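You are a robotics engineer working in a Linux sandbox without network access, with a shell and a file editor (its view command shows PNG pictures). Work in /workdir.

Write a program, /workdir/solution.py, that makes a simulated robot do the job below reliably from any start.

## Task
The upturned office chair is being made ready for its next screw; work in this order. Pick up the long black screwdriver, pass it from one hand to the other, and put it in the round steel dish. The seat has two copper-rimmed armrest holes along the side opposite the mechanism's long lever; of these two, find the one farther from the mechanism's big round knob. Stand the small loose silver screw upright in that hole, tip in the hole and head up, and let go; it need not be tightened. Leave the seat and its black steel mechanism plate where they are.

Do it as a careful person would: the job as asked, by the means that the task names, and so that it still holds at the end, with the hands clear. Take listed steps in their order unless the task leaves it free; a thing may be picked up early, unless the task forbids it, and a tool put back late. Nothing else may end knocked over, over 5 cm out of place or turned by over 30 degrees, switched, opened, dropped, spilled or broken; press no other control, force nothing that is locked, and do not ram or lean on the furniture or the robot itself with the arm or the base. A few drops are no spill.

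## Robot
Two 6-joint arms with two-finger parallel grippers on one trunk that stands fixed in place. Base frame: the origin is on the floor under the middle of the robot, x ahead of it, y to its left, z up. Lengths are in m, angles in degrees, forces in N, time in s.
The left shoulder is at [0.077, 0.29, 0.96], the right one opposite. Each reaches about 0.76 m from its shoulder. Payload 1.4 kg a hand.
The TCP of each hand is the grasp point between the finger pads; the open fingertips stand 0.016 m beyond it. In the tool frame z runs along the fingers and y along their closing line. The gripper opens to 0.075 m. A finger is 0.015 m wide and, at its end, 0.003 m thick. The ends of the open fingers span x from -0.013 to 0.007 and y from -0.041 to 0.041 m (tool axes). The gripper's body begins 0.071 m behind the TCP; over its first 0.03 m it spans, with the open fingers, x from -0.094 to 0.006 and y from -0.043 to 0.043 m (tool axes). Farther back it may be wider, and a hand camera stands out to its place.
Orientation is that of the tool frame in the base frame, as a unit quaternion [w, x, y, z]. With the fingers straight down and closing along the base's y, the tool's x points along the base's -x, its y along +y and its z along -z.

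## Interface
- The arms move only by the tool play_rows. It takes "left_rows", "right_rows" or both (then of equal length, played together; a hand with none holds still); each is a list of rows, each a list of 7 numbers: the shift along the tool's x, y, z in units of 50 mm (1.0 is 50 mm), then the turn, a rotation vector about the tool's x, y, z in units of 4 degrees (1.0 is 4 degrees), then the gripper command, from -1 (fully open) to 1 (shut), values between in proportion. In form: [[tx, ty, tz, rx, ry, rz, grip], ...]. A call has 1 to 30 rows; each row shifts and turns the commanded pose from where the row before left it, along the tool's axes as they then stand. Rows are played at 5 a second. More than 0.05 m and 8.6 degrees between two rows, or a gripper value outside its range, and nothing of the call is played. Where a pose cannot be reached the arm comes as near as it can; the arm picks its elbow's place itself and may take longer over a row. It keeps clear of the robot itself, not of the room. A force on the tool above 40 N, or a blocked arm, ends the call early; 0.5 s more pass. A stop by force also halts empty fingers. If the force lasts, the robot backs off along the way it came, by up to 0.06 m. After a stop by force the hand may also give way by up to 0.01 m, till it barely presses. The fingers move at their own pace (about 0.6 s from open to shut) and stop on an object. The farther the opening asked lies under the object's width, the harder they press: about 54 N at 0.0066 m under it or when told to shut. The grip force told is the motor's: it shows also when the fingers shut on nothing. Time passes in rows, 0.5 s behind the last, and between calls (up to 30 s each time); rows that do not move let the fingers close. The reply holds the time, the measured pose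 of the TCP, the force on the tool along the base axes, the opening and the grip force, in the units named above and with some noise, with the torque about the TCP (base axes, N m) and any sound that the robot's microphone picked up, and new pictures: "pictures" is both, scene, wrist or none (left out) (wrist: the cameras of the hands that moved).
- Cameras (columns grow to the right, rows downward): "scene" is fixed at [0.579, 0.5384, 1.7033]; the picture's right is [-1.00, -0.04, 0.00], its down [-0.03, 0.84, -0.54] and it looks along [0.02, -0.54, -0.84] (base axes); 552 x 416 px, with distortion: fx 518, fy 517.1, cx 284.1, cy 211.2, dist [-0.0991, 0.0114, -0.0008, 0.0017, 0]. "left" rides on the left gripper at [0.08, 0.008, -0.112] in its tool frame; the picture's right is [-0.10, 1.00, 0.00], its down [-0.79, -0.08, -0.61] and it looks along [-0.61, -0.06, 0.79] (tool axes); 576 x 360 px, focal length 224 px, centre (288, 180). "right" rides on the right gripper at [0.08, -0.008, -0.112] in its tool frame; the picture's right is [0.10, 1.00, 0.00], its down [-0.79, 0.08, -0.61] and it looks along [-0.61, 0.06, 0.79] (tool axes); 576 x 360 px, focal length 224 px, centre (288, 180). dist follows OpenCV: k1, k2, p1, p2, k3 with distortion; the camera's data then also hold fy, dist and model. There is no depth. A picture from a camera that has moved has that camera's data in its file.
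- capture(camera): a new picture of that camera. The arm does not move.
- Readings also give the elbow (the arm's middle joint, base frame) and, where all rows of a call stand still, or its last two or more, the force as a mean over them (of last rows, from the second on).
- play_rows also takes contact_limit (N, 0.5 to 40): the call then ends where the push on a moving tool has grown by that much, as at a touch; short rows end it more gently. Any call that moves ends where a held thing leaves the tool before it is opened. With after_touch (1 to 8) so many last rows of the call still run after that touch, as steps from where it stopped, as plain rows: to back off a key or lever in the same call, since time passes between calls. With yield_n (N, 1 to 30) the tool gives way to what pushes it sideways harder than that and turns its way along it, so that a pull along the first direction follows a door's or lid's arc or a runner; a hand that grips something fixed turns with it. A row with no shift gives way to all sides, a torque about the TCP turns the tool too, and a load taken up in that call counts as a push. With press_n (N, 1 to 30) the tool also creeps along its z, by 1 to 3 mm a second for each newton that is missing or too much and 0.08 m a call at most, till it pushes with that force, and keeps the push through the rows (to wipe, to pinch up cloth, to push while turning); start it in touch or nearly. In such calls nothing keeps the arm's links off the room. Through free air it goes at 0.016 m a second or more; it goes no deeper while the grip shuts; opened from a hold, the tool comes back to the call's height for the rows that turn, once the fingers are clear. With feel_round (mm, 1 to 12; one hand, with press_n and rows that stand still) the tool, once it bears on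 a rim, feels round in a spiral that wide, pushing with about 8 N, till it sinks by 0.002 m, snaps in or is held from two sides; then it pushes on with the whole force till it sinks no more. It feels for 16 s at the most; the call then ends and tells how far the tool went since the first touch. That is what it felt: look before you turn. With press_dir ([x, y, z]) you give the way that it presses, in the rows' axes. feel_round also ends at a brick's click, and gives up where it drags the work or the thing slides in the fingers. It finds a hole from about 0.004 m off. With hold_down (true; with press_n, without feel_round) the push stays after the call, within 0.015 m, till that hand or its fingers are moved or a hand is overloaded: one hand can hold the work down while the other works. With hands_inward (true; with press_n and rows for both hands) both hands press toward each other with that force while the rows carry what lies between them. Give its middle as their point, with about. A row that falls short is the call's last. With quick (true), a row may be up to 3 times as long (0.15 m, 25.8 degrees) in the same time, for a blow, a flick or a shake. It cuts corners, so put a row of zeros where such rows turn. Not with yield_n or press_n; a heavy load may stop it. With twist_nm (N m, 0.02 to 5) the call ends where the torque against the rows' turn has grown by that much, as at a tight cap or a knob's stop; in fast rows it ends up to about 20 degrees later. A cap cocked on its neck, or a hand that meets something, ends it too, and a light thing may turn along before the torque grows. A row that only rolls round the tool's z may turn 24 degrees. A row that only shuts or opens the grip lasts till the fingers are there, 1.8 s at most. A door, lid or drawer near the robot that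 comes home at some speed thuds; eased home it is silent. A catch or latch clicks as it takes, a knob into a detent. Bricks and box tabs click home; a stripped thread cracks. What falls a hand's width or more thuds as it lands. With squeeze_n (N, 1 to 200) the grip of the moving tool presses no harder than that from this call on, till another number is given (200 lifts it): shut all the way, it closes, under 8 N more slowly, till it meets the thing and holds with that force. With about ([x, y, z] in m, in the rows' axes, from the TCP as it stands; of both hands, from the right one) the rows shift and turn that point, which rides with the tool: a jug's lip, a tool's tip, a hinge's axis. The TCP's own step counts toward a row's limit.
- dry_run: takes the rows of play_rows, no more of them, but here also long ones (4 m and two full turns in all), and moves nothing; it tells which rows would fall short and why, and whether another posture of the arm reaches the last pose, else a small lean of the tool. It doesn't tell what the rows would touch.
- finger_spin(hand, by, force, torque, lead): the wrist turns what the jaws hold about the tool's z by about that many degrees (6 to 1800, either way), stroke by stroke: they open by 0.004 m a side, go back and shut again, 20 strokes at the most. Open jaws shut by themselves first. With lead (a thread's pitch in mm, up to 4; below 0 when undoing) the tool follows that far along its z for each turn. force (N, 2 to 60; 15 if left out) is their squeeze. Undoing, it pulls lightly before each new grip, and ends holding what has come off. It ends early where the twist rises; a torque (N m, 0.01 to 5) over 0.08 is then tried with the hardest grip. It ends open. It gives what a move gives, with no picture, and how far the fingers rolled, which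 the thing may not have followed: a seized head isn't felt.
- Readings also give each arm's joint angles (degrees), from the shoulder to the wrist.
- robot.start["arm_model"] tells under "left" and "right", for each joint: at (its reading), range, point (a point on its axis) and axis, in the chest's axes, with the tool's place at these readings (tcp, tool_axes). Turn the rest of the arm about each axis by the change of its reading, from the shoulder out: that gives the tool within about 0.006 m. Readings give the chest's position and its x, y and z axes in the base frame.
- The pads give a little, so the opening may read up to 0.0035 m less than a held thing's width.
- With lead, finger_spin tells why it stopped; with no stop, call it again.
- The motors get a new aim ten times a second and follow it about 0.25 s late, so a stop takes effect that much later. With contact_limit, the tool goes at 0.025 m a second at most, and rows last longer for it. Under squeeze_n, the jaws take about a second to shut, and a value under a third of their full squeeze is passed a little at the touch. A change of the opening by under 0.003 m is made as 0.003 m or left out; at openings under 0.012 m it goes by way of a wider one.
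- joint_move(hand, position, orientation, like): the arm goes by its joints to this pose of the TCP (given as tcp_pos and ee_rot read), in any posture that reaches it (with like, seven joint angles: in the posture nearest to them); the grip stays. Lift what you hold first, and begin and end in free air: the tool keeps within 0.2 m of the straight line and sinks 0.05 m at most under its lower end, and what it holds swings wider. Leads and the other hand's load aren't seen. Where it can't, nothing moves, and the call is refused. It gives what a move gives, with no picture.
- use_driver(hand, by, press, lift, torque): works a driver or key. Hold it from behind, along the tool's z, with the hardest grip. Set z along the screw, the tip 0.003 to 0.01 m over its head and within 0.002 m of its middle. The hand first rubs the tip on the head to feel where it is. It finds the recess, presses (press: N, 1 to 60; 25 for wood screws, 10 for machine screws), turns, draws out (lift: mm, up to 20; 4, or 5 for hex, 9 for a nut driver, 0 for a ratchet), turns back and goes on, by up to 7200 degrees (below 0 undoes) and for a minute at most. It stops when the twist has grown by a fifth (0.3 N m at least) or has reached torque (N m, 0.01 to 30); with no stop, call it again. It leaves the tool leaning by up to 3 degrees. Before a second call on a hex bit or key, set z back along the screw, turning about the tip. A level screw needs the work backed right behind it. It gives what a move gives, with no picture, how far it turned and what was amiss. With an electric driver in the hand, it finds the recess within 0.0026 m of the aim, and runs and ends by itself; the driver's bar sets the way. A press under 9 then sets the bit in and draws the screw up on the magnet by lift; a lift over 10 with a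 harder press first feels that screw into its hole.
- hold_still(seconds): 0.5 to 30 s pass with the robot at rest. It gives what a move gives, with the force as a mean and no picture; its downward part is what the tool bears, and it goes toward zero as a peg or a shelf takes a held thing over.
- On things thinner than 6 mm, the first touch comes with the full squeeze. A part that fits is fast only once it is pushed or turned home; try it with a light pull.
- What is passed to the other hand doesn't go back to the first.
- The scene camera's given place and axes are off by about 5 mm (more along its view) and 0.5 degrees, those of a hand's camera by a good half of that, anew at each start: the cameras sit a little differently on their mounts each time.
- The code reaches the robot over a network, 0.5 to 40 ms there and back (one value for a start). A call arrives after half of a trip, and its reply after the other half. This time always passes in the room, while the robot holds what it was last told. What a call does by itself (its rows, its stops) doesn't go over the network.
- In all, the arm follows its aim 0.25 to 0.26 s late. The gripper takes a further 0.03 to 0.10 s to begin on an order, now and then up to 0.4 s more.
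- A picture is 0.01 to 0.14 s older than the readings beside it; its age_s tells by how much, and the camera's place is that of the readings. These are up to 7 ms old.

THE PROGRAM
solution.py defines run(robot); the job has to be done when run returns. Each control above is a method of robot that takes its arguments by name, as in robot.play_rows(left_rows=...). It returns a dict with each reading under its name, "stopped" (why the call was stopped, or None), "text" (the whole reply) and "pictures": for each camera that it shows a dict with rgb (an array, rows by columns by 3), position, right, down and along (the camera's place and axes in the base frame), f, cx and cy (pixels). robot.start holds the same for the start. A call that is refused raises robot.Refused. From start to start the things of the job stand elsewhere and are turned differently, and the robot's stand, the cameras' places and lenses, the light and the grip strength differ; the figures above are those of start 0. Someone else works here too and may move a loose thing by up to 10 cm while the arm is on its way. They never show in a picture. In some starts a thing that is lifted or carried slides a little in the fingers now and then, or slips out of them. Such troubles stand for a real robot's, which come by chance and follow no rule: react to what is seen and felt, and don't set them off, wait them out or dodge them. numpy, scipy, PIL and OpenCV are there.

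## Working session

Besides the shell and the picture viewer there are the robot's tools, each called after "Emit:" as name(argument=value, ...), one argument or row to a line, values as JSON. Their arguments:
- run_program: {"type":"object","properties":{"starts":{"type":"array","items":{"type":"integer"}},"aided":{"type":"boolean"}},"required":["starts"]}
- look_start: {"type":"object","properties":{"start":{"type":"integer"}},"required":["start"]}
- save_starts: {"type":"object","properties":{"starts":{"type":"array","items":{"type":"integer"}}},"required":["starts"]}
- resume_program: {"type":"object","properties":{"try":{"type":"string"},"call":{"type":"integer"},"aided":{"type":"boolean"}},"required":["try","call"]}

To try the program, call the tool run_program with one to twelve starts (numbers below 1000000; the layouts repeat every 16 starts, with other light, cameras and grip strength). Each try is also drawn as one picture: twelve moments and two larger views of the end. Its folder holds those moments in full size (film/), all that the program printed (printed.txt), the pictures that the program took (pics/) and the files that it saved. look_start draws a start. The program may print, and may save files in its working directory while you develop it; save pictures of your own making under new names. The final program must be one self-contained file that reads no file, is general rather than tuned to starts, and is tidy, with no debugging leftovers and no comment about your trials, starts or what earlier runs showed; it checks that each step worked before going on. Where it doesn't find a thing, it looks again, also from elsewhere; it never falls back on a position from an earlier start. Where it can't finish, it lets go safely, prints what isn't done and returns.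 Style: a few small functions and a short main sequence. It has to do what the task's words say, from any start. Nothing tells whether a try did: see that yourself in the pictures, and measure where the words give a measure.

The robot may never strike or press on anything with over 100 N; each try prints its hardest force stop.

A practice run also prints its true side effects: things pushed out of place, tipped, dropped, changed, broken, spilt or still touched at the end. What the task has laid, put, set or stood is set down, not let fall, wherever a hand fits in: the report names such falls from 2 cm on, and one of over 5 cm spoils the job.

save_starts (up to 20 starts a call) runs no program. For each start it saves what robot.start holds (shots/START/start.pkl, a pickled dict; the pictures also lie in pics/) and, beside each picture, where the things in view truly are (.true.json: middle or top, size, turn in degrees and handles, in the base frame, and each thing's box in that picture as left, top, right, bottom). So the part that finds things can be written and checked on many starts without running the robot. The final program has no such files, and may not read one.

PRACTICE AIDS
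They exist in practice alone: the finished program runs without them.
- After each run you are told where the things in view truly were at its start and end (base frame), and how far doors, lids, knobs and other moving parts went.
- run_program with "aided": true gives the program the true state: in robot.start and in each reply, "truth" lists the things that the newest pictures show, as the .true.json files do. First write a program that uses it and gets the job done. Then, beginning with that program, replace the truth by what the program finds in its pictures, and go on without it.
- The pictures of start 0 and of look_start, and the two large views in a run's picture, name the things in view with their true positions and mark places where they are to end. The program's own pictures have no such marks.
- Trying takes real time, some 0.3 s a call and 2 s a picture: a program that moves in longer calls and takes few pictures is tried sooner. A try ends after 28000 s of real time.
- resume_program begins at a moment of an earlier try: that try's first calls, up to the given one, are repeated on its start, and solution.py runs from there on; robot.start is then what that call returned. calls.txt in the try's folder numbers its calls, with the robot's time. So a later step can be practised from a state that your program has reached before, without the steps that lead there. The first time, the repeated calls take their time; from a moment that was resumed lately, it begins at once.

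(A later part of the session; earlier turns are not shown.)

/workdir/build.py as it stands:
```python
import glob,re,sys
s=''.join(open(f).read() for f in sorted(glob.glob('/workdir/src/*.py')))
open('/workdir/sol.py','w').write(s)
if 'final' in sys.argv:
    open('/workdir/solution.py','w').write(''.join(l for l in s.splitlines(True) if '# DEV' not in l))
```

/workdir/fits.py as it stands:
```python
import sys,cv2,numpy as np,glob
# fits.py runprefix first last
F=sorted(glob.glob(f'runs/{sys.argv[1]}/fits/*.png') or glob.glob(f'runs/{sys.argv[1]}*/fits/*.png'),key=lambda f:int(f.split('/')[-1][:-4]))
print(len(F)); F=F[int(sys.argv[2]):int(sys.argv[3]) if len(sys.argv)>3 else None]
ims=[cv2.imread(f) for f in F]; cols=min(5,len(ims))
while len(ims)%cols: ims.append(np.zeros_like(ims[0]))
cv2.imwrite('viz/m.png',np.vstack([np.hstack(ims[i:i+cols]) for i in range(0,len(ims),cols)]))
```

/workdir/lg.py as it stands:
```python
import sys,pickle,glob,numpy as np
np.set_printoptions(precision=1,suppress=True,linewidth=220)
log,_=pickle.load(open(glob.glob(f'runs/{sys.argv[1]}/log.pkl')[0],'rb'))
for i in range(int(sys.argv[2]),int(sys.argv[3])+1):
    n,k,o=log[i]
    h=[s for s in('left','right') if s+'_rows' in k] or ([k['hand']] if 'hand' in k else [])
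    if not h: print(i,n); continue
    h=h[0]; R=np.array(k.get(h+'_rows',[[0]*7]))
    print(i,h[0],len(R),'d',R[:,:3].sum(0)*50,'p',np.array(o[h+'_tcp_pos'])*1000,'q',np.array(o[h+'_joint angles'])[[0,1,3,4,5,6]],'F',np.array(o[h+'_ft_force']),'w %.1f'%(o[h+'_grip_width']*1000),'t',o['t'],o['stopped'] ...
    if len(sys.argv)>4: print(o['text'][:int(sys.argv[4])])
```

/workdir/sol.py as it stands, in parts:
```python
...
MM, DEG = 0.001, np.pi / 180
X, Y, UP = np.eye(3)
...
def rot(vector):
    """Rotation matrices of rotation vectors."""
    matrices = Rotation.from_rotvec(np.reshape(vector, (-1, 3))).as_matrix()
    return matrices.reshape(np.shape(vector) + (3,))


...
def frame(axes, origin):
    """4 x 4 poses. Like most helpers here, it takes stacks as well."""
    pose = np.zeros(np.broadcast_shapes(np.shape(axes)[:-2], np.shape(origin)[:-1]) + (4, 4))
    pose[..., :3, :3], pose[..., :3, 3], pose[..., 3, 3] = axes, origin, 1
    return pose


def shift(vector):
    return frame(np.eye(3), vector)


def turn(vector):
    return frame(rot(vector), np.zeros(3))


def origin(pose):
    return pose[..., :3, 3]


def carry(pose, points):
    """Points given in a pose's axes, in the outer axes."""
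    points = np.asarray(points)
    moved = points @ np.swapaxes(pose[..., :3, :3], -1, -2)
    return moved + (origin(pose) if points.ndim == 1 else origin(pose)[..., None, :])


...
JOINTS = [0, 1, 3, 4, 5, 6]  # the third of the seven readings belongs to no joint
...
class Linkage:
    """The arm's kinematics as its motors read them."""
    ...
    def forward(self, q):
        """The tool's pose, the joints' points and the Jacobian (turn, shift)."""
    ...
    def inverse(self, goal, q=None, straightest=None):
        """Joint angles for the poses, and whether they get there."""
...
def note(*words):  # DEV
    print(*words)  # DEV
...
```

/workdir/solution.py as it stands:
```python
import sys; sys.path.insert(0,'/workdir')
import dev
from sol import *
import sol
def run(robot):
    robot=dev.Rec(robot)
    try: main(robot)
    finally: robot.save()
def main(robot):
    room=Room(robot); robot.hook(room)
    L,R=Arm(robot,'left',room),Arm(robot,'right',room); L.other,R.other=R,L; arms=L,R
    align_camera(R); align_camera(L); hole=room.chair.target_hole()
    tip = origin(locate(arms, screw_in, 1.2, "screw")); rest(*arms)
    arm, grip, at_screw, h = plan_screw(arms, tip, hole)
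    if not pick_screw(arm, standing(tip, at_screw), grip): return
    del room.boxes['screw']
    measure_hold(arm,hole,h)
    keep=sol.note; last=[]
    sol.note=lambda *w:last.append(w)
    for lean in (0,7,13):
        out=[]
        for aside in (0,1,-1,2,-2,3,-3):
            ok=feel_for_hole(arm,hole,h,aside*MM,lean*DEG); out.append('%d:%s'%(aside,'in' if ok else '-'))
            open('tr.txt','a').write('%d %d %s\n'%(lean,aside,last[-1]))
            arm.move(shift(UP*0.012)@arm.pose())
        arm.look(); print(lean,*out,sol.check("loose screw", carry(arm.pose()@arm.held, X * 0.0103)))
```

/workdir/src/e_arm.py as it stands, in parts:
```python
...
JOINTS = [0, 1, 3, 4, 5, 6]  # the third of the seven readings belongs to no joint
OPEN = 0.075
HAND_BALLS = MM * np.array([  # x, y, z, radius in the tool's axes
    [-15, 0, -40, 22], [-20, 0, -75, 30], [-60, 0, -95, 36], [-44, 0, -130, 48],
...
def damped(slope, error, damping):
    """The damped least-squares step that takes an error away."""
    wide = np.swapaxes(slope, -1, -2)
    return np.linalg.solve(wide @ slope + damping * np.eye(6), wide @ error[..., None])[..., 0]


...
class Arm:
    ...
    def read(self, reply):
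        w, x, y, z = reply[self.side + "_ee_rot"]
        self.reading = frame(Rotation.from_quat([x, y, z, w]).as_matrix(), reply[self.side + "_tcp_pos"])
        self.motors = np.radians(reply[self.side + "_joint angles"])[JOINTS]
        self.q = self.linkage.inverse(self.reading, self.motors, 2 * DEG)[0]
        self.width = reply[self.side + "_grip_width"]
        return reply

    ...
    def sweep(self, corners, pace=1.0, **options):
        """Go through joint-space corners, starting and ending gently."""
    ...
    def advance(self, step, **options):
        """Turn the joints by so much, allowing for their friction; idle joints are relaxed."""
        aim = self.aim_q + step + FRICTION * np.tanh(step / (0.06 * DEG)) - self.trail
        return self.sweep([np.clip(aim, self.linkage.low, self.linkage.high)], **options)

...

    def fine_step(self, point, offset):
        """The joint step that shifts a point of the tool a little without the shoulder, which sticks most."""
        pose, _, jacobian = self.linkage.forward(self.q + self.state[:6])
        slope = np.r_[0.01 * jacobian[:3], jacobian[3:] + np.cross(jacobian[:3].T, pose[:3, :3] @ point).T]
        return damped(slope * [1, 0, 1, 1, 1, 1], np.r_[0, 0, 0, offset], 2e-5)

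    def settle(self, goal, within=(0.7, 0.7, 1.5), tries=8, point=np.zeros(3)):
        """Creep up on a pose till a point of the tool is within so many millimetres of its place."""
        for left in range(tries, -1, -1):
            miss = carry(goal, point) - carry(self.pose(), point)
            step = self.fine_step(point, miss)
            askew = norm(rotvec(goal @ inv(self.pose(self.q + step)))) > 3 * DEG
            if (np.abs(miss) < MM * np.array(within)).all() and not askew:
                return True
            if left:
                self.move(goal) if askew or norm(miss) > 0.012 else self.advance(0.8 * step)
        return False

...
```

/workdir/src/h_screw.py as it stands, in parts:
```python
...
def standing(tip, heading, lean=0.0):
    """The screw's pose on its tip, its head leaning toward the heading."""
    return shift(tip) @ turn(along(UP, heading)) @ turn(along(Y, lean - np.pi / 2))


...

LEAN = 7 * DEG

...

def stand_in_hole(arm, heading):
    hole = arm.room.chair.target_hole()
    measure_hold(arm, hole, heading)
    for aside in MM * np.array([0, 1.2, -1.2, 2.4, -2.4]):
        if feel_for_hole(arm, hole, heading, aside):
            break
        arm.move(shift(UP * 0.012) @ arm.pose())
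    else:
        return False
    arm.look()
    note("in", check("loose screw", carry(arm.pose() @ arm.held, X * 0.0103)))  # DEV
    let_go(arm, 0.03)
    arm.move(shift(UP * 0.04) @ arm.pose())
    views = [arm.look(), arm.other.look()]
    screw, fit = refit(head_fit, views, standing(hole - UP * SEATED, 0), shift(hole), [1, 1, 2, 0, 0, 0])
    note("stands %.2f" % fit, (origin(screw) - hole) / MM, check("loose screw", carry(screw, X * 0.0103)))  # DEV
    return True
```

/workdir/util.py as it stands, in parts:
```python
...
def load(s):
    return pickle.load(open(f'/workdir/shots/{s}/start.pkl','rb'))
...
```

View /workdir/viz/m.png

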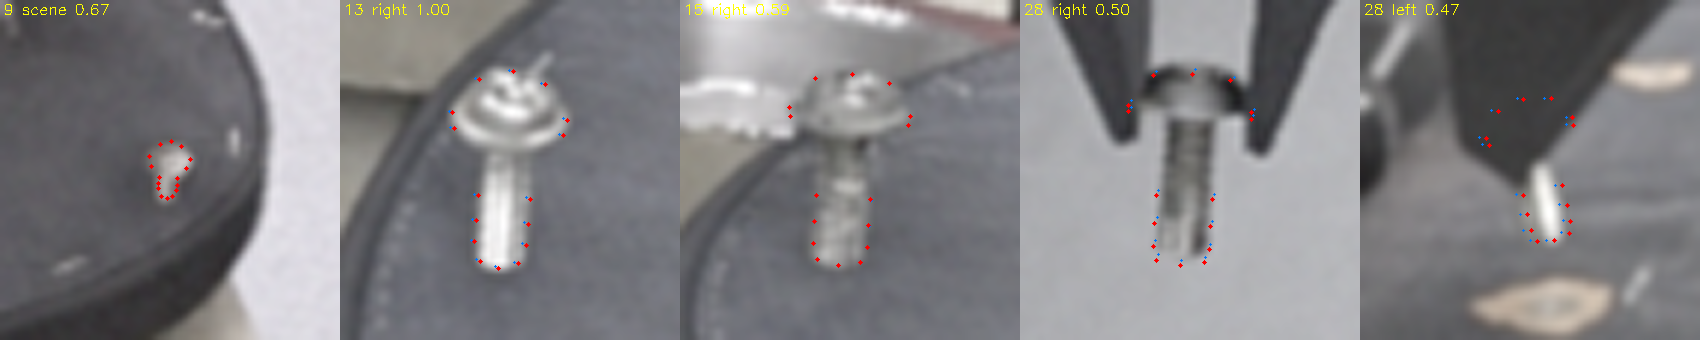

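```bash
cd /workdir; cat > stiff.py <<'E'
import sys,pickle,glob,numpy as np
from sol import *
np.set_printoptions(precision=2,suppress=True,linewidth=220)
log,_=pickle.load(open(glob.glob(f'runs/{sys.argv[1]}/log.pkl')[0],'rb')); side=sys.argv[2]
st=log[0][2]; lk=Linkage(st['arm_model'][side],st['chest position'])
def rd(o):
    w,x,y,z=o[side+'_ee_rot']; return frame(Rotation.from_quat([x,y,z,w]).as_matrix(),o[side+'_tcp_pos'])
aim=rd(st); A=[];T=[];I=[];Q=[]
for i,(n,k,o) in enumerate(log[1:],1):
    if side+'_rows' not in k: continue
    for r in k[side+'_rows']:
        aim=aim@frame(rot(np.array(r[3:6])*4*DEG),np.array(r[:3])*0.05)
    if o['stopped']: aim=rd(o)
    m=np.radians(o[side+'_joint angles'])[JOINTS]
    q=lk.inverse(rd(o),m,2*DEG)[0]; qa=lk.inverse(aim,m,2*DEG)[0]
    J=lk.forward(q)[2]; tau=J.T@np.r_[o[side+'_ft_torque'],o[side+'_ft_force']]
    A.append((qa-q)/DEG);T.append(tau);I.append(i);Q.append(q/DEG)
A,T,Q=map(np.array,(A,T,Q)); I=np.array(I); s=I>=int(sys.argv[3])
for j in range(6):
    c=np.polyfit(T[s,j],A[s,j],1); print(j,'deg/Nm %.3f  off %.2f resid %.3f'%(c[0],c[1],np.std(A[s,j]-np.polyval(c,T[s,j]))),'tau range',np.percentile(T[s,j],[2,25,50,75,98]))
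if len(sys.argv)>4:
  for i,a,t,q in zip(I,A,T,Q):
    if int(sys.argv[4])<=i<=int(sys.argv[5]): print(i,'q',q,'lag',a,'tau',t)
E
python3 build.py; python3 stiff.py 017_start14 right 29 12 25
```

```text
0 deg/Nm -0.123  off -0.02 resid 0.108 tau range [-0.52 -0.14  0.04  0.22  0.61]
1 deg/Nm -0.135  off -0.04 resid 0.255 tau range [-1.57 -0.82 -0.42  0.08  1.31]
2 deg/Nm -0.522  off 0.10 resid 0.320 tau range [-2.11 -1.23 -0.86  0.21  1.59]
3 deg/Nm 0.836  off 0.07 resid 0.652 tau range [-1.12 -0.58 -0.41  0.07  0.86]
4 deg/Nm 0.081  off 0.11 resid 0.234 tau range [-0.19 -0.07 -0.01  0.05  0.18]
5 deg/Nm -1.439  off 0.05 resid 0.149 tau range [-0.08 -0.03  0.    0.02  0.08]
12 q [30.62 37.09 84.27  9.1  91.42 -1.08] lag [ 0.16  0.84 -1.02  0.91 -0.01 -0.21] tau [ 0.06  0.54  1.86  1.26 -0.01  0.  ]
13 q [30.62 37.09 84.27  9.1  91.42 -1.08] lag [ 0.16  0.84 -1.02  0.91 -0.01 -0.21] tau [-0.03  0.55  1.79  1.22  0.01 -0.02]
14 q [30.74 41.03 86.27  4.4  91.78 -1.09] lag [-0.03  0.92 -0.06  0.14  0.04  0.14] tau [-0.08 -0.94 -0.61 -0.2   0.02 -0.03]
15 q [30.74 41.02 86.31  4.36 91.78 -1.09] lag [-0.03  0.92 -0.1   0.17  0.04  0.14] tau [-0.05 -1.   -0.45 -0.09  0.01 -0.01]
16 q [30.58 42.83 87.99  1.01 91.69 -1.06] lag [-0.12  0.77  0.31 -0.52 -0.14 -0.04] tau [ 0.03 -1.09 -0.58 -0.16  0.03  0.02]
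17 q [30.72 42.86 87.36  1.73 91.72 -1.05] lag [-0.02  0.   -0.26 -0.07  0.13 -0.  ] tau [-0.39  0.67  1.46  0.87  0.12 -0.02]
18 q [30.74 42.83 87.37  1.24 91.87 -1.04] lag [-0.05  0.03 -0.26  0.42 -0.01 -0.  ] tau [-0.11 -0.22 -0.21 -0.12  0.08 -0.04]
19 q [30.74 42.83 87.37  1.24 91.87 -1.04] lag [-0.05  0.03 -0.26  0.42 -0.01 -0.  ] tau [ 0.51  0.23  0.04 -0.01 -0.14  0.02]
20 q [30.75 39.59 84.28  7.57 91.87 -1.04] lag [ 0.06 -0.95 -0.41  0.35  0.09  0.04] tau [-0.66  1.28  0.83  0.28  0.18 -0.07]
21 q [ 20.6   23.69 129.32 -44.89  92.48  -1.12] lag [-0.19 -0.77  0.35 -0.41  0.22 -0.12] tau [ 0.09  0.68 -0.32  0.04 -0.03  0.06]
22 q [ 20.61  23.67 129.35 -44.9   92.48  -1.12] lag [-0.19 -0.75  0.32 -0.4   0.21 -0.12] tau [-0.32  0.82 -0.6  -0.02  0.12  0.  ]
23 q [20.17 31.98 94.94 11.8  91.92 -0.75] lag [-0.27  0.73 -0.8   0.69 -0.12  0.11] tau [ 0.13  0.55  1.65  1.07 -0.04  0.05]
24 q [20.17 31.98 94.94 11.8  91.92 -0.75] lag [-0.27  0.73 -0.8   0.69 -0.12  0.11] tau [-0.01  0.63  1.75  1.1   0.04 -0.02]
25 q [19.59 33.85 96.08  8.67 91.74 -1.02] lag [-0.13  0.64  0.24 -0.27  0.05 -0.02] tau [ 0.39 -1.15 -0.92 -0.34 -0.11  0.05]
```

```bash
cd /workdir; python3 stiff.py 017_start14 right 29 1000 1000 >/dev/null; python3 lg.py 017_start14 30 400 | awk '{print}' | sed -n '195,262p' | cut -c1-150
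```

```text
224 r 3 d [0.2 0.9 0.8] p [ 546.5 -129.8  842. ] q [ 20.   32.9 105.3  -4.6  91.9  -0.4] F [2.3 0.7 1.4] w 11.6 t 289.7 
225 r 3 d [ 4.4 -0.2  1.3] p [ 547.2 -129.9  841.3] q [ 19.9  32.9 106.   -6.   91.9  -0.4] F [2.  0.7 2.9] w 11.6 t 290.9 
226 r 3 d [ 1.7 -0.6  1. ] p [ 547.1 -130.7  841.2] q [ 19.8  32.6 107.   -7.6  91.9  -0.5] F [1.2 0.  3.3] w 11.6 t 292.0 
227 r 3 d [-2.7  0.1 -0.6] p [ 546.9 -130.5  841.2] q [ 19.9  32.4 107.8  -8.9  91.9  -0.4] F [0.8 0.5 2.7] w 11.6 t 293.1 
228 r 3 d [-0.1  0.7 -0.2] p [ 546.2 -129.7  841.1] q [ 19.9  32.2 108.7 -10.2  91.9  -0.4] F [0.8 0.5 3.3] w 11.6 t 294.3 
229 r 3 d [ 0.7 -0.8 -0.3] p [ 546.1 -130.   841.1] q [ 19.9  32.  109.5 -11.5  91.9  -0.4] F [ 1.1 -0.1  3.1] w 11.6 t 295.4 
230 r 3 d [-0.1  0.  -0.3] p [ 546.1 -130.4  841.1] q [ 19.9  31.8 110.4 -13.   91.9  -0.4] F [ 2.  -0.1  2.8] w 11.6 t 296.5 
231 r 3 d [-0.1  0.3 -0.3] p [ 546.2 -130.6  841.1] q [ 19.9  31.7 111.2 -14.3  91.9  -0.4] F [ 1.1 -0.1  3. ] w 11.6 t 297.6 
232 r 3 d [0.1 0.2 0. ] p [ 546.  -130.9  841. ] q [ 19.8  31.5 112.2 -16.1  91.8  -0.4] F [1.8 0.8 2.4] w 11.6 t 298.8 
233 r 3 d [-0.5 -0.4 -0.3] p [ 545.6 -131.4  841.1] q [ 19.8  31.4 113.4 -18.   91.9  -0.3] F [ 0.6 -0.1  3. ] w 11.6 t 299.9 
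234 r 3 d [ 1.6  0.3 -0.3] p [ 544.9 -130.6  841. ] q [ 19.9  31.2 114.5 -20.   91.9  -0.3] F [1.5 1.  2.5] w 11.6 t 301.0 
235 r 3 d [-0.8 -0.2 -0.6] p [ 544.5 -131.1  840.9] q [ 19.8  31.1 116.2 -23.1  91.8  -0.5] F [0.2 0.2 2.4] w 11.6 t 302.1 
236 r 3 d [ 0.8 -0.7 -0.8] p [ 543.8 -131.9  840.8] q [ 19.8  31.  118.2 -26.9  91.8  -0.5] F [-0.1  0.1  3.5] w 11.6 t 303.3 
237 r 3 d [-0.2 -0.1 -0.5] p [ 543.6 -132.3  840.7] q [ 19.6  31.  119.  -28.4  91.3  -0.3] F [1.7 0.7 1.3] w 11.6 t 304.4 
238 r 3 d [-3.3  1.4  0.9] p [ 543.7 -131.2  840.7] q [ 19.7  31.  118.4 -27.2  91.3  -0.3] F [-3.8 -1.6  0.1] w 11.6 t 305.5 
239 r 3 d [-0.6 -1.6  0.2] p [ 543.8 -131.2  840.7] q [ 19.8  31.  118.2 -26.8  91.6  -0.2] F [-2.6 -1.2  0. ] w 11.6 t 306.6 
240 r 3 d [ 3.7  0.3 -0.8] p [ 544.  -132.   840.8] q [ 19.6  31.  118.2 -26.9  91.5  -0.2] F [ 0.8 -0.3  1.7] w 11.6 t 307.8 
241 r 3 d [-0.5 -0.7  0.1] p [ 544.  -131.9  840.9] q [ 19.7  31.  118.2 -26.9  91.5  -0.2] F [0.3 1.4 1.2] w 11.6 t 308.9 
242 r 3 d [-0.5  0.9  0. ] p [ 543.7 -131.7  840.8] q [ 19.7  31.  118.8 -27.9  91.5  -0.1] F [-0.1 -0.6  0.5] w 11.6 t 310.0 
243 r 3 d [-3.3  0.2  0.9] p [ 543.9 -131.1  841. ] q [ 19.8  31.  118.  -26.5  91.7   0.1] F [-2.2 -1.3 -1.4] w 11.6 t 311.1 
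244 r 3 d [ 3.5 -0.7 -0.9] p [ 543.8 -131.3  840.9] q [ 19.8  31.  118.2 -26.9  91.7   0.2] F [2.2 0.8 0.4] w 11.6 t 312.3 
245 r 3 d [-22.2   1.   -8.7] p [ 541.6 -131.5  851.6] q [ 19.8  29.  117.9 -24.2  91.6   0.2] F [-1.5 -0.8 -3.6] w 11.6 t 313.4 
246 r 6 d [14.   1.5  8.5] p [ 544.1 -130.1  849.6] q [19.8 33.2 99.9  4.7 91.3 -0.5] F [-4.1 -1.8  0.2] w 11.6 t 315.1 
247 r 3 d [-6.3 -2.2 -4.9] p [ 544.6 -131.   852.5] q [19.7 33.2 99.   6.2 91.3 -0.5] F [-2.9 -1.2 -2.1] w 11.6 t 316.3 
248 r 3 d [5.4 1.2 2.4] p [ 545.2 -130.   852.5] q [19.8 33.2 99.1  5.7 91.3 -0.5] F [2.2 0.1 0.9] w 11.6 t 317.4 
249 r 3 d [ 1.5 -0.5  1.3] p [ 544.3 -131.1  849. ] q [ 19.7  33.2 100.2   4.4  91.3  -0.5] F [1.9 0.8 0.5] w 11.6 t 318.5 
250 r 3 d [3.8 0.6 1.6] p [ 543.8 -131.   846.7] q [ 19.7  33.2 101.1   3.1  91.3  -0.5] F [1.6 0.3 1.3] w 11.6 t 319.6 
251 r 3 d [ 2.1 -0.4  1.4] p [ 544.7 -131.3  846.1] q [ 19.7  33.1 101.7   1.8  91.2  -0.5] F [3.5 2.1 4. ] w 11.6 t 320.8 
252 r 3 d [0.5 1.2 0.8] p [ 544.3 -130.   846.3] q [ 19.8  32.9 102.4   0.8  91.3  -0.4] F [2.7 0.6 3.8] w 11.6 t 321.9 
253 r 3 d [ 0.1 -1.5  0.3] p [ 544.7 -130.9  846.2] q [ 19.7  32.4 104.   -1.6  91.3  -0.5] F [1.6 0.5 1.9] w 11.6 t 323.0 
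254 r 3 d [-0.5  0.4 -1. ] p [ 544.6 -131.   846.2] q [ 19.7  32.2 104.8  -2.8  91.3  -0.5] F [1.7 0.9 2.8] w 11.6 t 324.1 
255 r 3 d [0.3 0.1 0. ] p [ 544.3 -130.5  846.2] q [ 19.7  32.  105.5  -3.7  91.3  -0.4] F [0.7 0.7 2.6] w 11.6 t 325.2 
256 r 3 d [ 0.7 -0.5 -0.2] p [ 544.3 -130.7  846.2] q [ 19.7  31.8 106.3  -5.   91.3  -0.5] F [ 1.5 -0.3  2.4] w 11.6 t 326.4 
257 r 3 d [-0.1  0.1  0. ] p [ 544.2 -130.9  846.2] q [ 19.7  31.5 107.1  -6.3  91.3  -0.4] F [1.9 0.9 2.9] w 11.6 t 327.5 
258 r 3 d [-0.9  0.2 -0.5] p [ 543.9 -131.   846.2] q [ 19.7  31.3 107.9  -7.5  91.3  -0.4] F [ 1.9 -0.6  2.5] w 11.6 t 328.6 
259 r 3 d [ 0.3 -0.  -0.2] p [ 543.7 -130.8  846.2] q [ 19.7  31.2 108.6  -8.7  91.3  -0.4] F [1.5 1.8 2.6] w 11.6 t 329.8 
260 r 3 d [ 0.2 -0.2  0.2] p [ 544.2 -130.9  846.2] q [ 19.7  31.1 109.3  -9.9  91.3  -0.4] F [2.  0.5 2.1] w 11.6 t 330.9 
261 r 3 d [0.2 0.2 0.1] p [ 544.2 -131.   846.2] q [ 19.7  30.9 110.1 -11.2  91.3  -0.4] F [1.7 1.5 2.5] w 11.6 t 332.0 
262 r 3 d [-0.1  0.1 -0.3] p [ 544.6 -131.6  846.2] q [ 19.6  30.7 111.3 -13.4  91.3  -0.4] F [4.1 1.6 0.9] w 11.6 t 333.2 
263 r 3 d [ 0.4 -0.4 -0.1] p [ 544.4 -130.7  846.1] q [ 19.7  30.6 112.2 -15.   91.4  -0.4] F [1.9 0.6 1.6] w 11.6 t 334.3 
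264 r 3 d [ 0.3 -0.2  0. ] p [ 544.4 -130.9  846.1] q [ 19.7  30.4 113.4 -17.1  91.4  -0.4] F [2.1 0.4 1.6] w 11.6 t 335.4 
265 r 3 d [-0.1  0.1 -0.4] p [ 544.4 -131.3  846. ] q [ 19.7  30.3 114.6 -19.3  91.4  -0.4] F [1.5 0.1 2.1] w 11.6 t 336.5 
266 r 3 d [ 0.3  0.4 -0.2] p [ 543.9 -131.3  845.9] q [ 19.7  30.2 116.2 -22.2  91.4  -0.4] F [1.3 0.  2.2] w 11.6 t 337.7 
267 r 3 d [ 0.8 -0.2 -0.6] p [ 542.9 -131.1  845.8] q [ 19.8  30.1 118.2 -25.9  91.5  -0.4] F [ 3.8  2.  -1.1] w 11.6 t 338.8 
268 r 3 d [ 0.5  0.5 -0.9] p [ 542.2 -131.4  845.6] q [ 19.9  30.1 119.8 -29.1  91.8  -0.3] F [3.2 0.4 0.1] w 11.6 t 339.9 
269 r 3 d [-3.4 -0.5  1.2] p [ 542.7 -132.   845.5] q [ 19.7  30.1 118.7 -26.9  91.6  -0.3] F [-1.4  0.1  0. ] w 11.6 t 341.0 
270 r 3 d [-1.4 -0.6  0.3] p [ 543.  -132.6  845.7] q [ 19.7  30.1 118.7 -26.8  91.6  -0.2] F [ 0.  -0.4 -0.4] w 11.6 t 342.1 
271 r 3 d [ 5.2  1.5 -1.2] p [ 542.7 -131.4  845.4] q [ 19.8  30.1 119.  -27.4  91.6  -0.2] F [3.  1.7 0.4] w 11.6 t 343.3 
272 r 3 d [-22.1   0.1  -8.8] p [ 538.4 -132.6  853.3] q [ 19.7  28.2 118.9 -24.6  91.3  -0.2] F [ 0.8  0.2 -2.4] w 11.6 t 344.4 
273 r 6 d [14.1 -2.7 11.5] p [ 542.5 -132.7  848.8] q [19.4 33.1 99.9  5.5 90.7 -0.6] F [-5.3 -0.5  0.2] w 11.6 t 346.1 
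274 r 3 d [-7.1 -0.3 -5.1] p [ 543.6 -133.2  852.4] q [19.3 33.1 98.8  6.9 90.5 -0.9] F [-2.9  0.1 -0.5] w 11.6 t 347.3 
275 r 3 d [2.3 0.9 1. ] p [ 543.3 -132.7  852.2] q [19.3 33.1 98.8  6.9 90.5 -0.9] F [0.2 0.7 0.5] w 11.6 t 348.4 
276 r 3 d [-1.5 -1.2  0.6] p [ 545.8 -132.3  853.6] q [19.3 33.1 98.9  6.2 90.5 -0.9] F [0.5 1.1 0.3] w 11.6 t 349.5 
277 r 3 d [1.3 0.8 1.3] p [ 546.2 -132.1  853.7] q [19.3 33.1 98.9  6.  90.5 -0.9] F [2.3 0.5 1.7] w 11.6 t 350.7 
278 r 3 d [ 1.5 -0.1  1.3] p [ 545.4 -131.8  850.2] q [ 19.4  33.1 100.1   4.3  90.5  -0.9] F [1.4 1.  0.7] w 11.6 t 351.8 
279 r 3 d [3.  0.1 1.9] p [ 544.2 -132.2  846.2] q [ 19.3  33.1 101.5   2.4  90.5  -0.8] F [1.2 0.1 0.8] w 11.6 t 352.9 
280 r 3 d [ 4.  -0.8  2. ] p [ 544.4 -132.4  846. ] q [ 19.3  32.8 102.5   0.9  90.5  -0.8] F [2.1 1.2 2.6] w 11.6 t 354.0 
281 r 3 d [-0.   0.2  0. ] p [ 544.2 -132.4  846. ] q [ 19.3  32.5 103.5  -0.6  90.5  -0.8] F [2.  0.4 1.9] w 11.6 t 355.1 
282 r 3 d [-0.  -0.1 -0.1] p [ 544.1 -132.4  846.1] q [ 19.3  32.2 104.6  -2.1  90.5  -0.8] F [2.1 1.1 2. ] w 11.6 t 356.3 
283 r 3 d [-1.2  0.5 -0.6] p [ 543.9 -132.4  846.1] q [ 19.3  31.9 105.5  -3.5  90.5  -0.8] F [0.9 1.6 2. ] w 11.6 t 357.4 
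284 r 3 d [-0.4 -0.1 -0.3] p [ 544.1 -132.6  846.1] q [ 19.3  31.6 106.5  -5.   90.5  -0.8] F [-0.5  0.8  1.8] w 11.6 t 358.5 
285 r 3 d [-0.   0.3 -0.3] p [ 544.5 -131.9  846.3] q [ 19.3  31.5 107.2  -6.5  90.5  -0.8] F [2.2 0.5 1.5] w 11.6 t 359.6 
286 r 3 d [-1.  -0.5  0.5] p [ 545.3 -132.3  846.3] q [ 19.3  31.4 108.   -7.9  90.5  -0.8] F [1.2 1.4 1.3] w 11.6 t 360.8 
287 r 3 d [0.2 0.5 0.3] p [ 545.8 -131.9  846.3] q [ 19.3  31.2 108.9  -9.6  90.5  -0.8] F [0.7 0.4 1.2] w 11.6 t 361.9 
288 r 3 d [-0.9 -0.2  0. ] p [ 546.6 -131.7  846.3] q [ 19.3  31.2 109.7 -11.3  90.5  -0.8] F [2.  0.7 2.6] w 11.6 t 363.0 
289 r 3 d [-0.2  0.   0.8] p [ 546.5 -131.5  846.2] q [ 19.3  31.1 110.5 -12.7  90.5  -0.8] F [-1.   0.7  2.6] w 11.6 t 364.1 
290 r 3 d [ 0.2 -0.2  0.1] p [ 546.5 -132.   846.2] q [ 19.3  31.  111.2 -13.8  90.5  -0.8] F [1.1 0.7 2.6] w 11.6 t 365.3 
291 r 3 d [-0.7  0.5  0.1] p [ 546.5 -131.6  846.2] q [ 19.3  30.8 112.  -15.3  90.5  -0.8] F [3.3 0.6 0. ] w 11.6 t 366.4 
```

```bash
cd /workdir; python3 - <<'E'
import re
p='src/e_arm.py'; s=open(p).read()
old=s[s.index('    def fine_step'):s.index('    def settle')]
new='''    def fine_step(self, point, offset, idle=SHOULDER):
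        """The joint step that shifts a point of the tool a little while one joint stands still."""
        pose, _, jacobian = self.linkage.forward(self.q + self.state[:6])
        slope = np.r_[0.01 * jacobian[:3], jacobian[3:] + np.cross(jacobian[:3].T, pose[:3, :3] @ point).T]
        return damped(slope * (np.arange(6) != idle), np.r_[0, 0, 0, offset], 2e-5)

'''
s=s.replace(old,new).replace('OPEN = 0.075\n','SHOULDER, ELBOW = 1, 2\nOPEN = 0.075\n')
open(p,'w').write(s)
p='src/h_screw.py'; s=open(p).read()
old=s[s.index('LEAN = 7'):s.index('def stand_in_hole')]
new='''LEAN = 10 * DEG


def feel_for_hole(arm, hole, heading, aside, lean=LEAN, press=0.007):
    """Set the leaning tip down short of the hole and slide it on till it sinks in. The shoulder
    presses and the wrist slides; neither turns back, so their friction stays the same."""
    bearing, tip = arm.bearing(hole), origin(arm.held)
    axes = rot(UP * bearing)
    trace = []  # DEV

    def where():
        return (carry(arm.pose(), tip) - hole) @ axes

    def push(ahead, down):
        step = arm.fine_step(tip, axes @ [ahead, 0.4 * (aside - where()[1]), -down], ELBOW)
        arm.sweep([arm.aim_q + step])
        trace.append(np.round(where() / MM, 1).tolist())  # DEV

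    start = shift(hole + axes @ [-0.009, aside, 0.005]) @ turn(axes @ Y * lean) @ standing(np.zeros(3), heading)
    arm.settle(start @ inv(arm.held), (1.5, 1, 2), 6, tip)
    arm.advance(arm.fine_step(tip, -UP * MM, ELBOW))
    aim = where()[2]
    while aim > where()[2] - press and aim > -0.025:
        aim -= 0.002
        push(0, 0.002)
    rim = where()[2]
    trace.append("|")  # DEV
    for _ in range(28):
        ahead, _, height = where()
        if height < rim - 0.003:
            note("in", str(trace).replace(" ", ""))  # DEV
            return True
        if ahead > 0.005:
            break
        push(0.3 * MM, MM) if height < rim - 0.0012 else push(MM, 0)
    note("missed", str(trace).replace(" ", ""))  # DEV
    return False


'''
s=s.replace(old,new); open(p,'w').write(s)
s=open('solution.py').read()
s=s.replace('for lean in (0,7,13)','for lean in (6,11)').replace("open('tr.txt','a').write('%d %d %s\\n'%(lean,aside,last[-1]))","open('tr.txt','a').write('%d %d %s %s\\n'%(lean,aside,last[-1],(arm.q/DEG).round()))")
open('solution.py','w').write(s)
E
python3 build.py; grep -n "tr.txt" solution.py
```

```text
24:            open('tr.txt','a').write('%d %d %s %s\n'%(lean,aside,last[-1],(arm.q/DEG).round()))
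```

Emit:
run_program(
  starts=[14],
  aided=true,
)

```text
start 14: the program ran to its end; ended at 488 s after 407 calls; force stops 0; side effects: screw is still touched; picture: runs/018_start14/film.png
truly, at the start (base frame, m): black screwdriver middle [0.601, -0.18, 0.831], turned -84.0 degrees; screw dish middle [0.725, 0.13, 0.772], turned -90.0 degrees; loose screw middle [0.562, -0.013, 0.83], turned -94.0 degrees; chair seat middle [0.743, -0.23, 0.788], turned -90.0 degrees; chair mechanism middle [0.736, -0.219, 0.84], turned -90.0 degrees
truly, at the end (base frame, m): black screwdriver middle [0.601, -0.18, 0.831], turned -84.0 degrees; screw dish middle [0.725, 0.13, 0.772], turned -90.0 degrees; loose screw middle [0.551, -0.133, 0.833], turned -90.0 degrees; leverless-side knobless-end armrest nut middle [0.549, -0.132, 0.819], turned -90.0 degrees; chair seat middle [0.743, -0.23, 0.788], turned -90.0 degrees; chair mechanism middle [0.736, -0.219, 0.84], turned -90.0 degrees; leverless-side knobless-end plate screw middle [0.661, -0.114, 0.824], turned 90.0 degrees; tilt housing middle [0.735, -0.238, 0.877], turned to -0.0 degrees (shut 0.0, open 12.0); leverless-side knob-end plate screw middle [0.661, -0.324, 0.824], turned 90.0 degrees; tilt lock middle [0.786, -0.212, 0.852], slid to 0.0 (shut 0.0, open 0.012); tilt tension knob middle [0.733, -0.297, 0.912], turned to 720.0 degrees (shut 0.0, open 1800.0); lever-side knobless-end plate screw middle [0.811, -0.114, 0.818], turned -91.0 degrees; gas lift middle [0.733, -0.211, 1.113], slid to 0.0693 (shut 0.0, open 0.1); star base middle [0.733, -0.211, 1.191], turned to 40.0 degrees (shut 0.0, open 360.0); castor socket middle [0.67, 0.131, 1.228], turned to 0.0 degrees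 (shut 0.0, open 360.0); height lever middle [0.957, -0.238, 0.852], turned to -0.0 degrees (shut 0.0, open 7.0)
truly, parts that move: tilt tension knob turns from 0 (shut) to 1800 (open) degrees: 720 at the start, 720 to 720 on the way, 720 at the end; tilt housing turns from 0 (shut) to 12 (open) degrees: -0 at the start, -0 to -0 on the way, -0 at the end; gas lift slides from 0 (shut) to 100 (open) mm: 70 at the start, 69.3 to 70 on the way, 69.3 at the end; tilt lock slides from 0 (shut) to 12 (open) mm: 0 at the start, 0 to 0 on the way, 0 at the end; star base turns from 0 (shut) to 360 (open) degrees: 40 at the start, 40 to 40 on the way, 40 at the end; castor socket turns from 0 (shut) to 360 (open) degrees: -0 at the start, -0 to -0 on the way, 0 at the end; height lever turns from 0 (shut) to 7 (open) degrees: -0 at the start, -0 to -0 on the way, -0 at the end
right mount [-0.2 -2.6 -0.1] [0.98, 0.95]
left mount [ 2.1 -0.2 -3.4] [0.99, 0.97]
[9] screw 2.61 [0.99, 0.95, 0.67] [12, 7] err [-0.6 -0.8  0.3] tilt 0
[11] left merit -0.01 tilt 48 [-33.1 -42.4]
[11] right merit -0.00 tilt 48 [29.3 18.3]
[13] refit 1.00 4 err [-0.4 -1.6  0.3] tilt 0
[15] refit 0.61 5 err [-0.3 -1.7  0.2] tilt 0
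[18] at [16.9  0.1 -0.8] elbow 87
[20] gripped 0.0116 [13.9  0.  20.3]
[29] held 5 5 8 err [-1.6 -0.3 -1.8] tilt 9
[29] held 0.46 err [-1.1  0.1 -0.5] tilt 9 [12.5  0.4 19.8] [-0.  -1.1 -0.8]
6 0:- 1:in -1:in 2:- -2:in 3:- -3:- err [ 5.3  0.5 -5. ] tilt 65
11 0:- 1:- -1:- 2:in -2:- 3:- -3:- err [ 3.5  1.1 -4.7] tilt 73
```

```bash
cd /workdir; cat runs/018_start14/tr.txt | cut -c1-620; python3 fits.py 018_start14 5
```

```text
6 0 ('missed', "[[-7.7,-0.5,0.7],[-7.6,-0.3,-0.2],[-7.2,-0.5,-0.4],[-7.1,-0.3,-0.5],[-6.8,-0.2,-0.6],'|',[-6.7,-0.1,-0.6],[-5.9,-0.4,-0.5],[-2.8,-0.1,-0.3],[-2.6,0.2,-0.5],[0.3,0.0,-0.7],[0.4,0.0,-0.7],[2.0,0.1,-0.5],[2.2,0.3,-0.6],[4.3,0.1,-0.5],[4.3,0.1,-0.6],[6.5,-0.0,-0.6]]") [ 20.  35. 100.   2.  93.  -1.]
6 1 ('in', "[[-8.9,0.6,-0.0],[-8.7,0.9,-0.4],[-8.6,0.8,-0.5],[-8.6,0.9,-0.6],[-8.5,1.0,-0.7],'|',[-8.1,0.8,-0.7],[-6.6,0.9,-0.8],[-4.2,1.1,-1.0],[-3.2,0.6,-0.9],[-3.1,1.2,-1.0],[-2.8,1.1,-1.0],[-2.6,1.1,-1.0],[0.6,1.1,-5.5]]") [ 20.  35. 100.   3.  93.  -1.]
6 -1 ('in', "[[-10.7,0.2,-0.4],[-10.6,-0.3,-0.6],[-10.5,-0.2,-0.6],[-10.4,-0.3,-0.7],[-10.1,-0.7,-0.9],[-9.1,-0.5,-1.0],'|',[-8.3,-0.8,-1.4],[-5.8,-0.8,-1.4],[-3.1,-0.9,-1.4],[-3.0,-1.2,-1.4],[-2.4,-1.0,-1.8],[-0.2,-1.0,-2.0],[0.2,-1.1,-2.2],[1.5,-0.8,-3.0],[1.6,-0.8,-3.0],[4.2,-0.9,-4.7]]") [20. 37. 94.  9. 93. -1.]
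6 2 ('missed', "[[-10.5,1.8,-1.7],[-10.2,1.8,-1.7],[-9.9,1.8,-1.9],[-9.6,1.4,-2.2],[-8.9,1.6,-2.5],[-8.3,1.7,-3.0],'|',[-7.0,2.0,-3.5],[-7.0,2.0,-3.5],[-5.0,2.0,-3.3],[-4.9,2.0,-3.4],[-4.7,1.8,-3.5],[-2.1,2.2,-3.9],[-2.1,2.3,-3.9],[-1.9,1.8,-3.9],[-0.3,2.0,-3.8],[-0.2,1.8,-3.9],[1.8,2.0,-3.8],[1.8,2.0,-3.8],[5.0,2.1,-4.1]]") [20. 35. 99.  3. 93. -1.]
6 -2 ('in', "[[-11.2,-1.8,-1.7],[-11.0,-1.7,-2.4],[-10.8,-1.6,-3.8],[-10.7,-2.0,-3.9],[-10.6,-2.0,-4.0],[-10.2,-1.9,-4.3],[-9.2,-2.3,-5.3],'|',[-8.4,-1.6,-6.1],[-8.4,-1.9,-6.1],[-7.7,-1.8,-6.6],[-6.9,-2.0,-7.2],[-6.8,-1.9,-7.2],[-4.9,-1.9,-9.0]]") [ 20.  35. 100.   4.  92.  -2.]
6 3 ('missed', "[[-8.2,2.8,2.6],[-8.6,3.2,0.6],[-9.4,2.6,-2.8],[-8.8,2.9,-3.5],[-9.6,3.1,-7.3],[-9.8,3.1,-9.0],[-9.7,3.1,-9.1],[-9.7,3.0,-9.1],[-9.6,3.0,-9.1],[-9.6,3.0,-9.1],[-9.5,2.9,-9.1],'|',[-9.2,3.0,-9.1],[-7.9,2.5,-9.1],[-7.9,2.5,-9.1],[-6.4,2.6,-9.3],[-6.4,2.6,-9.3],[-6.1,2.6,-9.3],[-6.1,2.6,-9.3],[-6.0,2.6,-9.3],[-6.0,2.7,-9.3],[-4.0,2.7,-8.2],[-4.0,2.7,-8.3],[-4.0,2.8,-9.2],[-2.1,2.8,-8.3],[-2.2,2.7,-9.2],[-0.7,2.7,-9.2],[-0.7,2.7,-9.3],[-0.7,2.7,-9.3],[-0.7,2.7,-9.3],[0.9,3.1,-8.3],[0.9,2.8,-9.1],[2.6,2.9,-8.2],[2.6,2.9,-8.3],[2.2,2.8,-9.2],[3.0,2.8,-9.1],[3.1,3.1,-9.1],[3.2,2.6,-9.1],[3.3,2.6,-9.1],[3
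6 -3 ('missed', "[[-10.1,-4.0,-0.7],[-11.9,-2.7,-4.5],[-12.3,-3.8,-5.5],[-12.3,-3.5,-7.0],[-11.7,-3.2,-8.4],[-11.2,-3.4,-9.2],[-9.8,-3.5,-9.4],[-8.6,-3.4,-9.5],[-8.1,-2.7,-9.8],'|',[-8.1,-2.7,-9.8],[-7.9,-3.3,-9.8],[-7.8,-3.1,-9.8],[-7.9,-3.2,-9.9],[-7.7,-2.9,-9.9],[-7.7,-3.3,-9.9],[-7.7,-3.3,-9.9],[-7.6,-2.9,-10.0],[-7.6,-3.0,-10.0],[-7.5,-2.5,-9.9],[-7.5,-2.9,-10.0],[-7.4,-3.5,-10.0],[-7.4,-3.2,-10.0],[-7.3,-3.1,-10.0],[-7.3,-3.3,-10.0],[-7.3,-3.3,-10.0],[-7.4,-2.7,-9.9],[-7.3,-2.8,-10.0],[-7.3,-2.5,-10.0],[-7.2,-2.8,-10.0],[-7.2,-3.1,-10.1],[-7.2,-3.1,-10.1],[-7.1,-2.8,-10.1],[-7.0,-3.1,-10.1],[-7.0,-3.1,-10.2
11 0 ('missed', "[[-9.5,-0.2,4.1],[-8.8,-0.2,2.6],[-10.4,-0.1,-1.2],[-10.4,-0.6,-3.3],[-10.1,0.0,-3.9],[-9.5,0.1,-6.2],[-10.7,0.0,-8.7],[-10.4,0.0,-8.7],[-9.1,-0.0,-8.9],[-7.5,-0.2,-9.0],'|',[-7.4,0.1,-9.1],[-6.5,-0.3,-9.1],[-6.3,0.4,-9.1],[-5.6,0.4,-9.0],[-2.5,0.5,-9.2],[-2.0,0.5,-9.2],[-1.3,-0.0,-9.3],[-0.2,-0.7,-9.1],[1.3,-0.1,-9.2],[2.1,0.2,-9.1],[2.1,0.2,-9.2],[3.1,0.3,-9.2],[4.0,0.1,-9.0],[6.0,0.0,-9.1]]") [20. 39. 92. 11. 93. -1.]
11 1 ('missed', "[[-10.2,0.5,2.7],[-10.5,0.4,1.6],[-11.0,1.0,-0.5],[-11.6,1.1,-3.4],[-12.6,1.1,-5.7],[-11.7,0.9,-7.5],[-11.5,0.9,-8.6],[-10.2,1.1,-8.7],[-8.8,1.2,-9.0],[-7.4,1.0,-9.0],'|',[-7.1,1.1,-9.0],[-4.7,1.2,-9.0],[-4.6,0.8,-9.0],[-3.1,0.7,-9.0],[-3.0,0.9,-9.0],[-0.5,1.3,-8.5],[-0.6,1.3,-8.9],[1.4,0.9,-9.0],[1.5,1.1,-9.1],[3.4,1.0,-8.2],[3.8,1.1,-9.1],[5.7,0.9,-8.4]]") [20. 39. 91. 12. 93. -1.]
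11 -1 ('missed', "[[-8.6,-0.2,0.3],[-8.1,-0.3,-0.8],[-8.9,-0.3,-3.9],[-9.7,-0.6,-7.1],[-9.0,-1.1,-7.7],[-7.5,-0.5,-8.6],[-5.7,-0.6,-8.7],[-5.1,-0.9,-8.9],[-3.6,-0.8,-9.1],[-2.8,-0.9,-9.2],'|',[-2.7,-0.9,-9.2],[-0.5,-0.8,-9.2],[1.9,-0.9,-9.2],[2.8,-0.6,-9.2],[3.5,-1.1,-9.1],[3.8,-1.1,-9.1],[4.3,-1.3,-9.4],[5.1,-1.2,-9.2]]") [20. 39. 90. 13. 92. -1.]
11 2 ('in', "[[-6.6,0.4,1.5],[-7.3,1.2,-0.5],[-7.5,1.3,-2.6],[-7.5,1.3,-2.6],[-7.4,1.3,-2.6],[-7.5,1.4,-3.1],[-7.5,1.4,-3.1],'|',[-7.5,1.4,-3.1],[-7.4,1.5,-3.1],[-7.4,1.5,-3.1],[-7.8,1.1,-4.9],[-7.6,1.4,-5.8],[-7.4,1.3,-7.1]]") [20. 37. 92. 15. 93. -1.]
11 -2 ('missed', "[[-8.0,-2.7,-1.0],[-8.2,-2.2,-2.6],[-6.7,-2.3,-4.9],[-6.8,-2.2,-5.5],[-6.7,-2.1,-6.9],[-6.3,-2.1,-8.8],[-2.3,-1.7,-8.9],[-1.8,-1.6,-9.0],[-0.7,-2.4,-9.1],'|',[0.3,-1.9,-9.0],[1.6,-1.6,-8.3],[2.0,-2.1,-9.1],[3.0,-2.2,-9.1],[4.3,-2.0,-9.0],[5.8,-2.1,-8.9]]") [20. 39. 92. 12. 93. -1.]
11 3 ('missed', "[[-8.1,0.0,0.9],[-8.0,0.1,0.9],[-8.0,0.1,0.8],[-7.9,0.1,0.8],[-7.9,0.2,0.8],'|',[-7.9,0.2,0.8],[-7.9,0.2,0.8],[-7.9,0.3,0.8],[-7.9,0.4,0.6],[-7.9,0.4,0.7],[-7.8,0.4,0.7],[-7.7,0.4,0.7],[-7.7,0.4,0.7],[-7.7,0.4,0.7],[-7.7,0.4,0.7],[-7.5,1.0,0.6],[-7.4,1.0,0.6],[-7.4,1.0,0.6],[-7.4,1.1,0.6],[-7.4,1.1,0.6],[-7.3,1.0,0.6],[-7.3,1.1,0.6],[-7.3,1.1,0.6],[-7.3,1.1,0.6],[-7.3,1.1,0.6],[-7.2,1.2,0.5],[-7.1,1.2,0.5],[-7.1,1.2,0.5],[-7.1,1.2,0.5],[-7.1,1.3,0.5],[-7.1,1.3,0.5],[-7.1,1.3,0.5],[-7.1,1.3,0.4]]") [20. 36. 93. 15. 93. -1.]
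11 -3 ('missed', "[[-10.9,-3.0,-4.9],[-10.2,-3.3,-5.8],[-9.9,-3.8,-7.8],[-9.3,-3.4,-8.6],[-7.6,-3.3,-8.7],[-6.9,-2.9,-9.0],[-6.8,-2.6,-9.2],[-6.5,-2.6,-9.3],'|',[-4.6,-2.5,-9.3],[-1.4,-2.1,-9.2],[1.8,-2.6,-9.2],[2.0,-2.6,-9.2],[2.6,-2.6,-9.0],[2.9,-2.7,-9.0],[4.4,-2.9,-9.1],[4.8,-2.9,-9.1],[7.7,-2.6,-8.4]]") [20. 39. 92. 11. 92. -1.]
10
```

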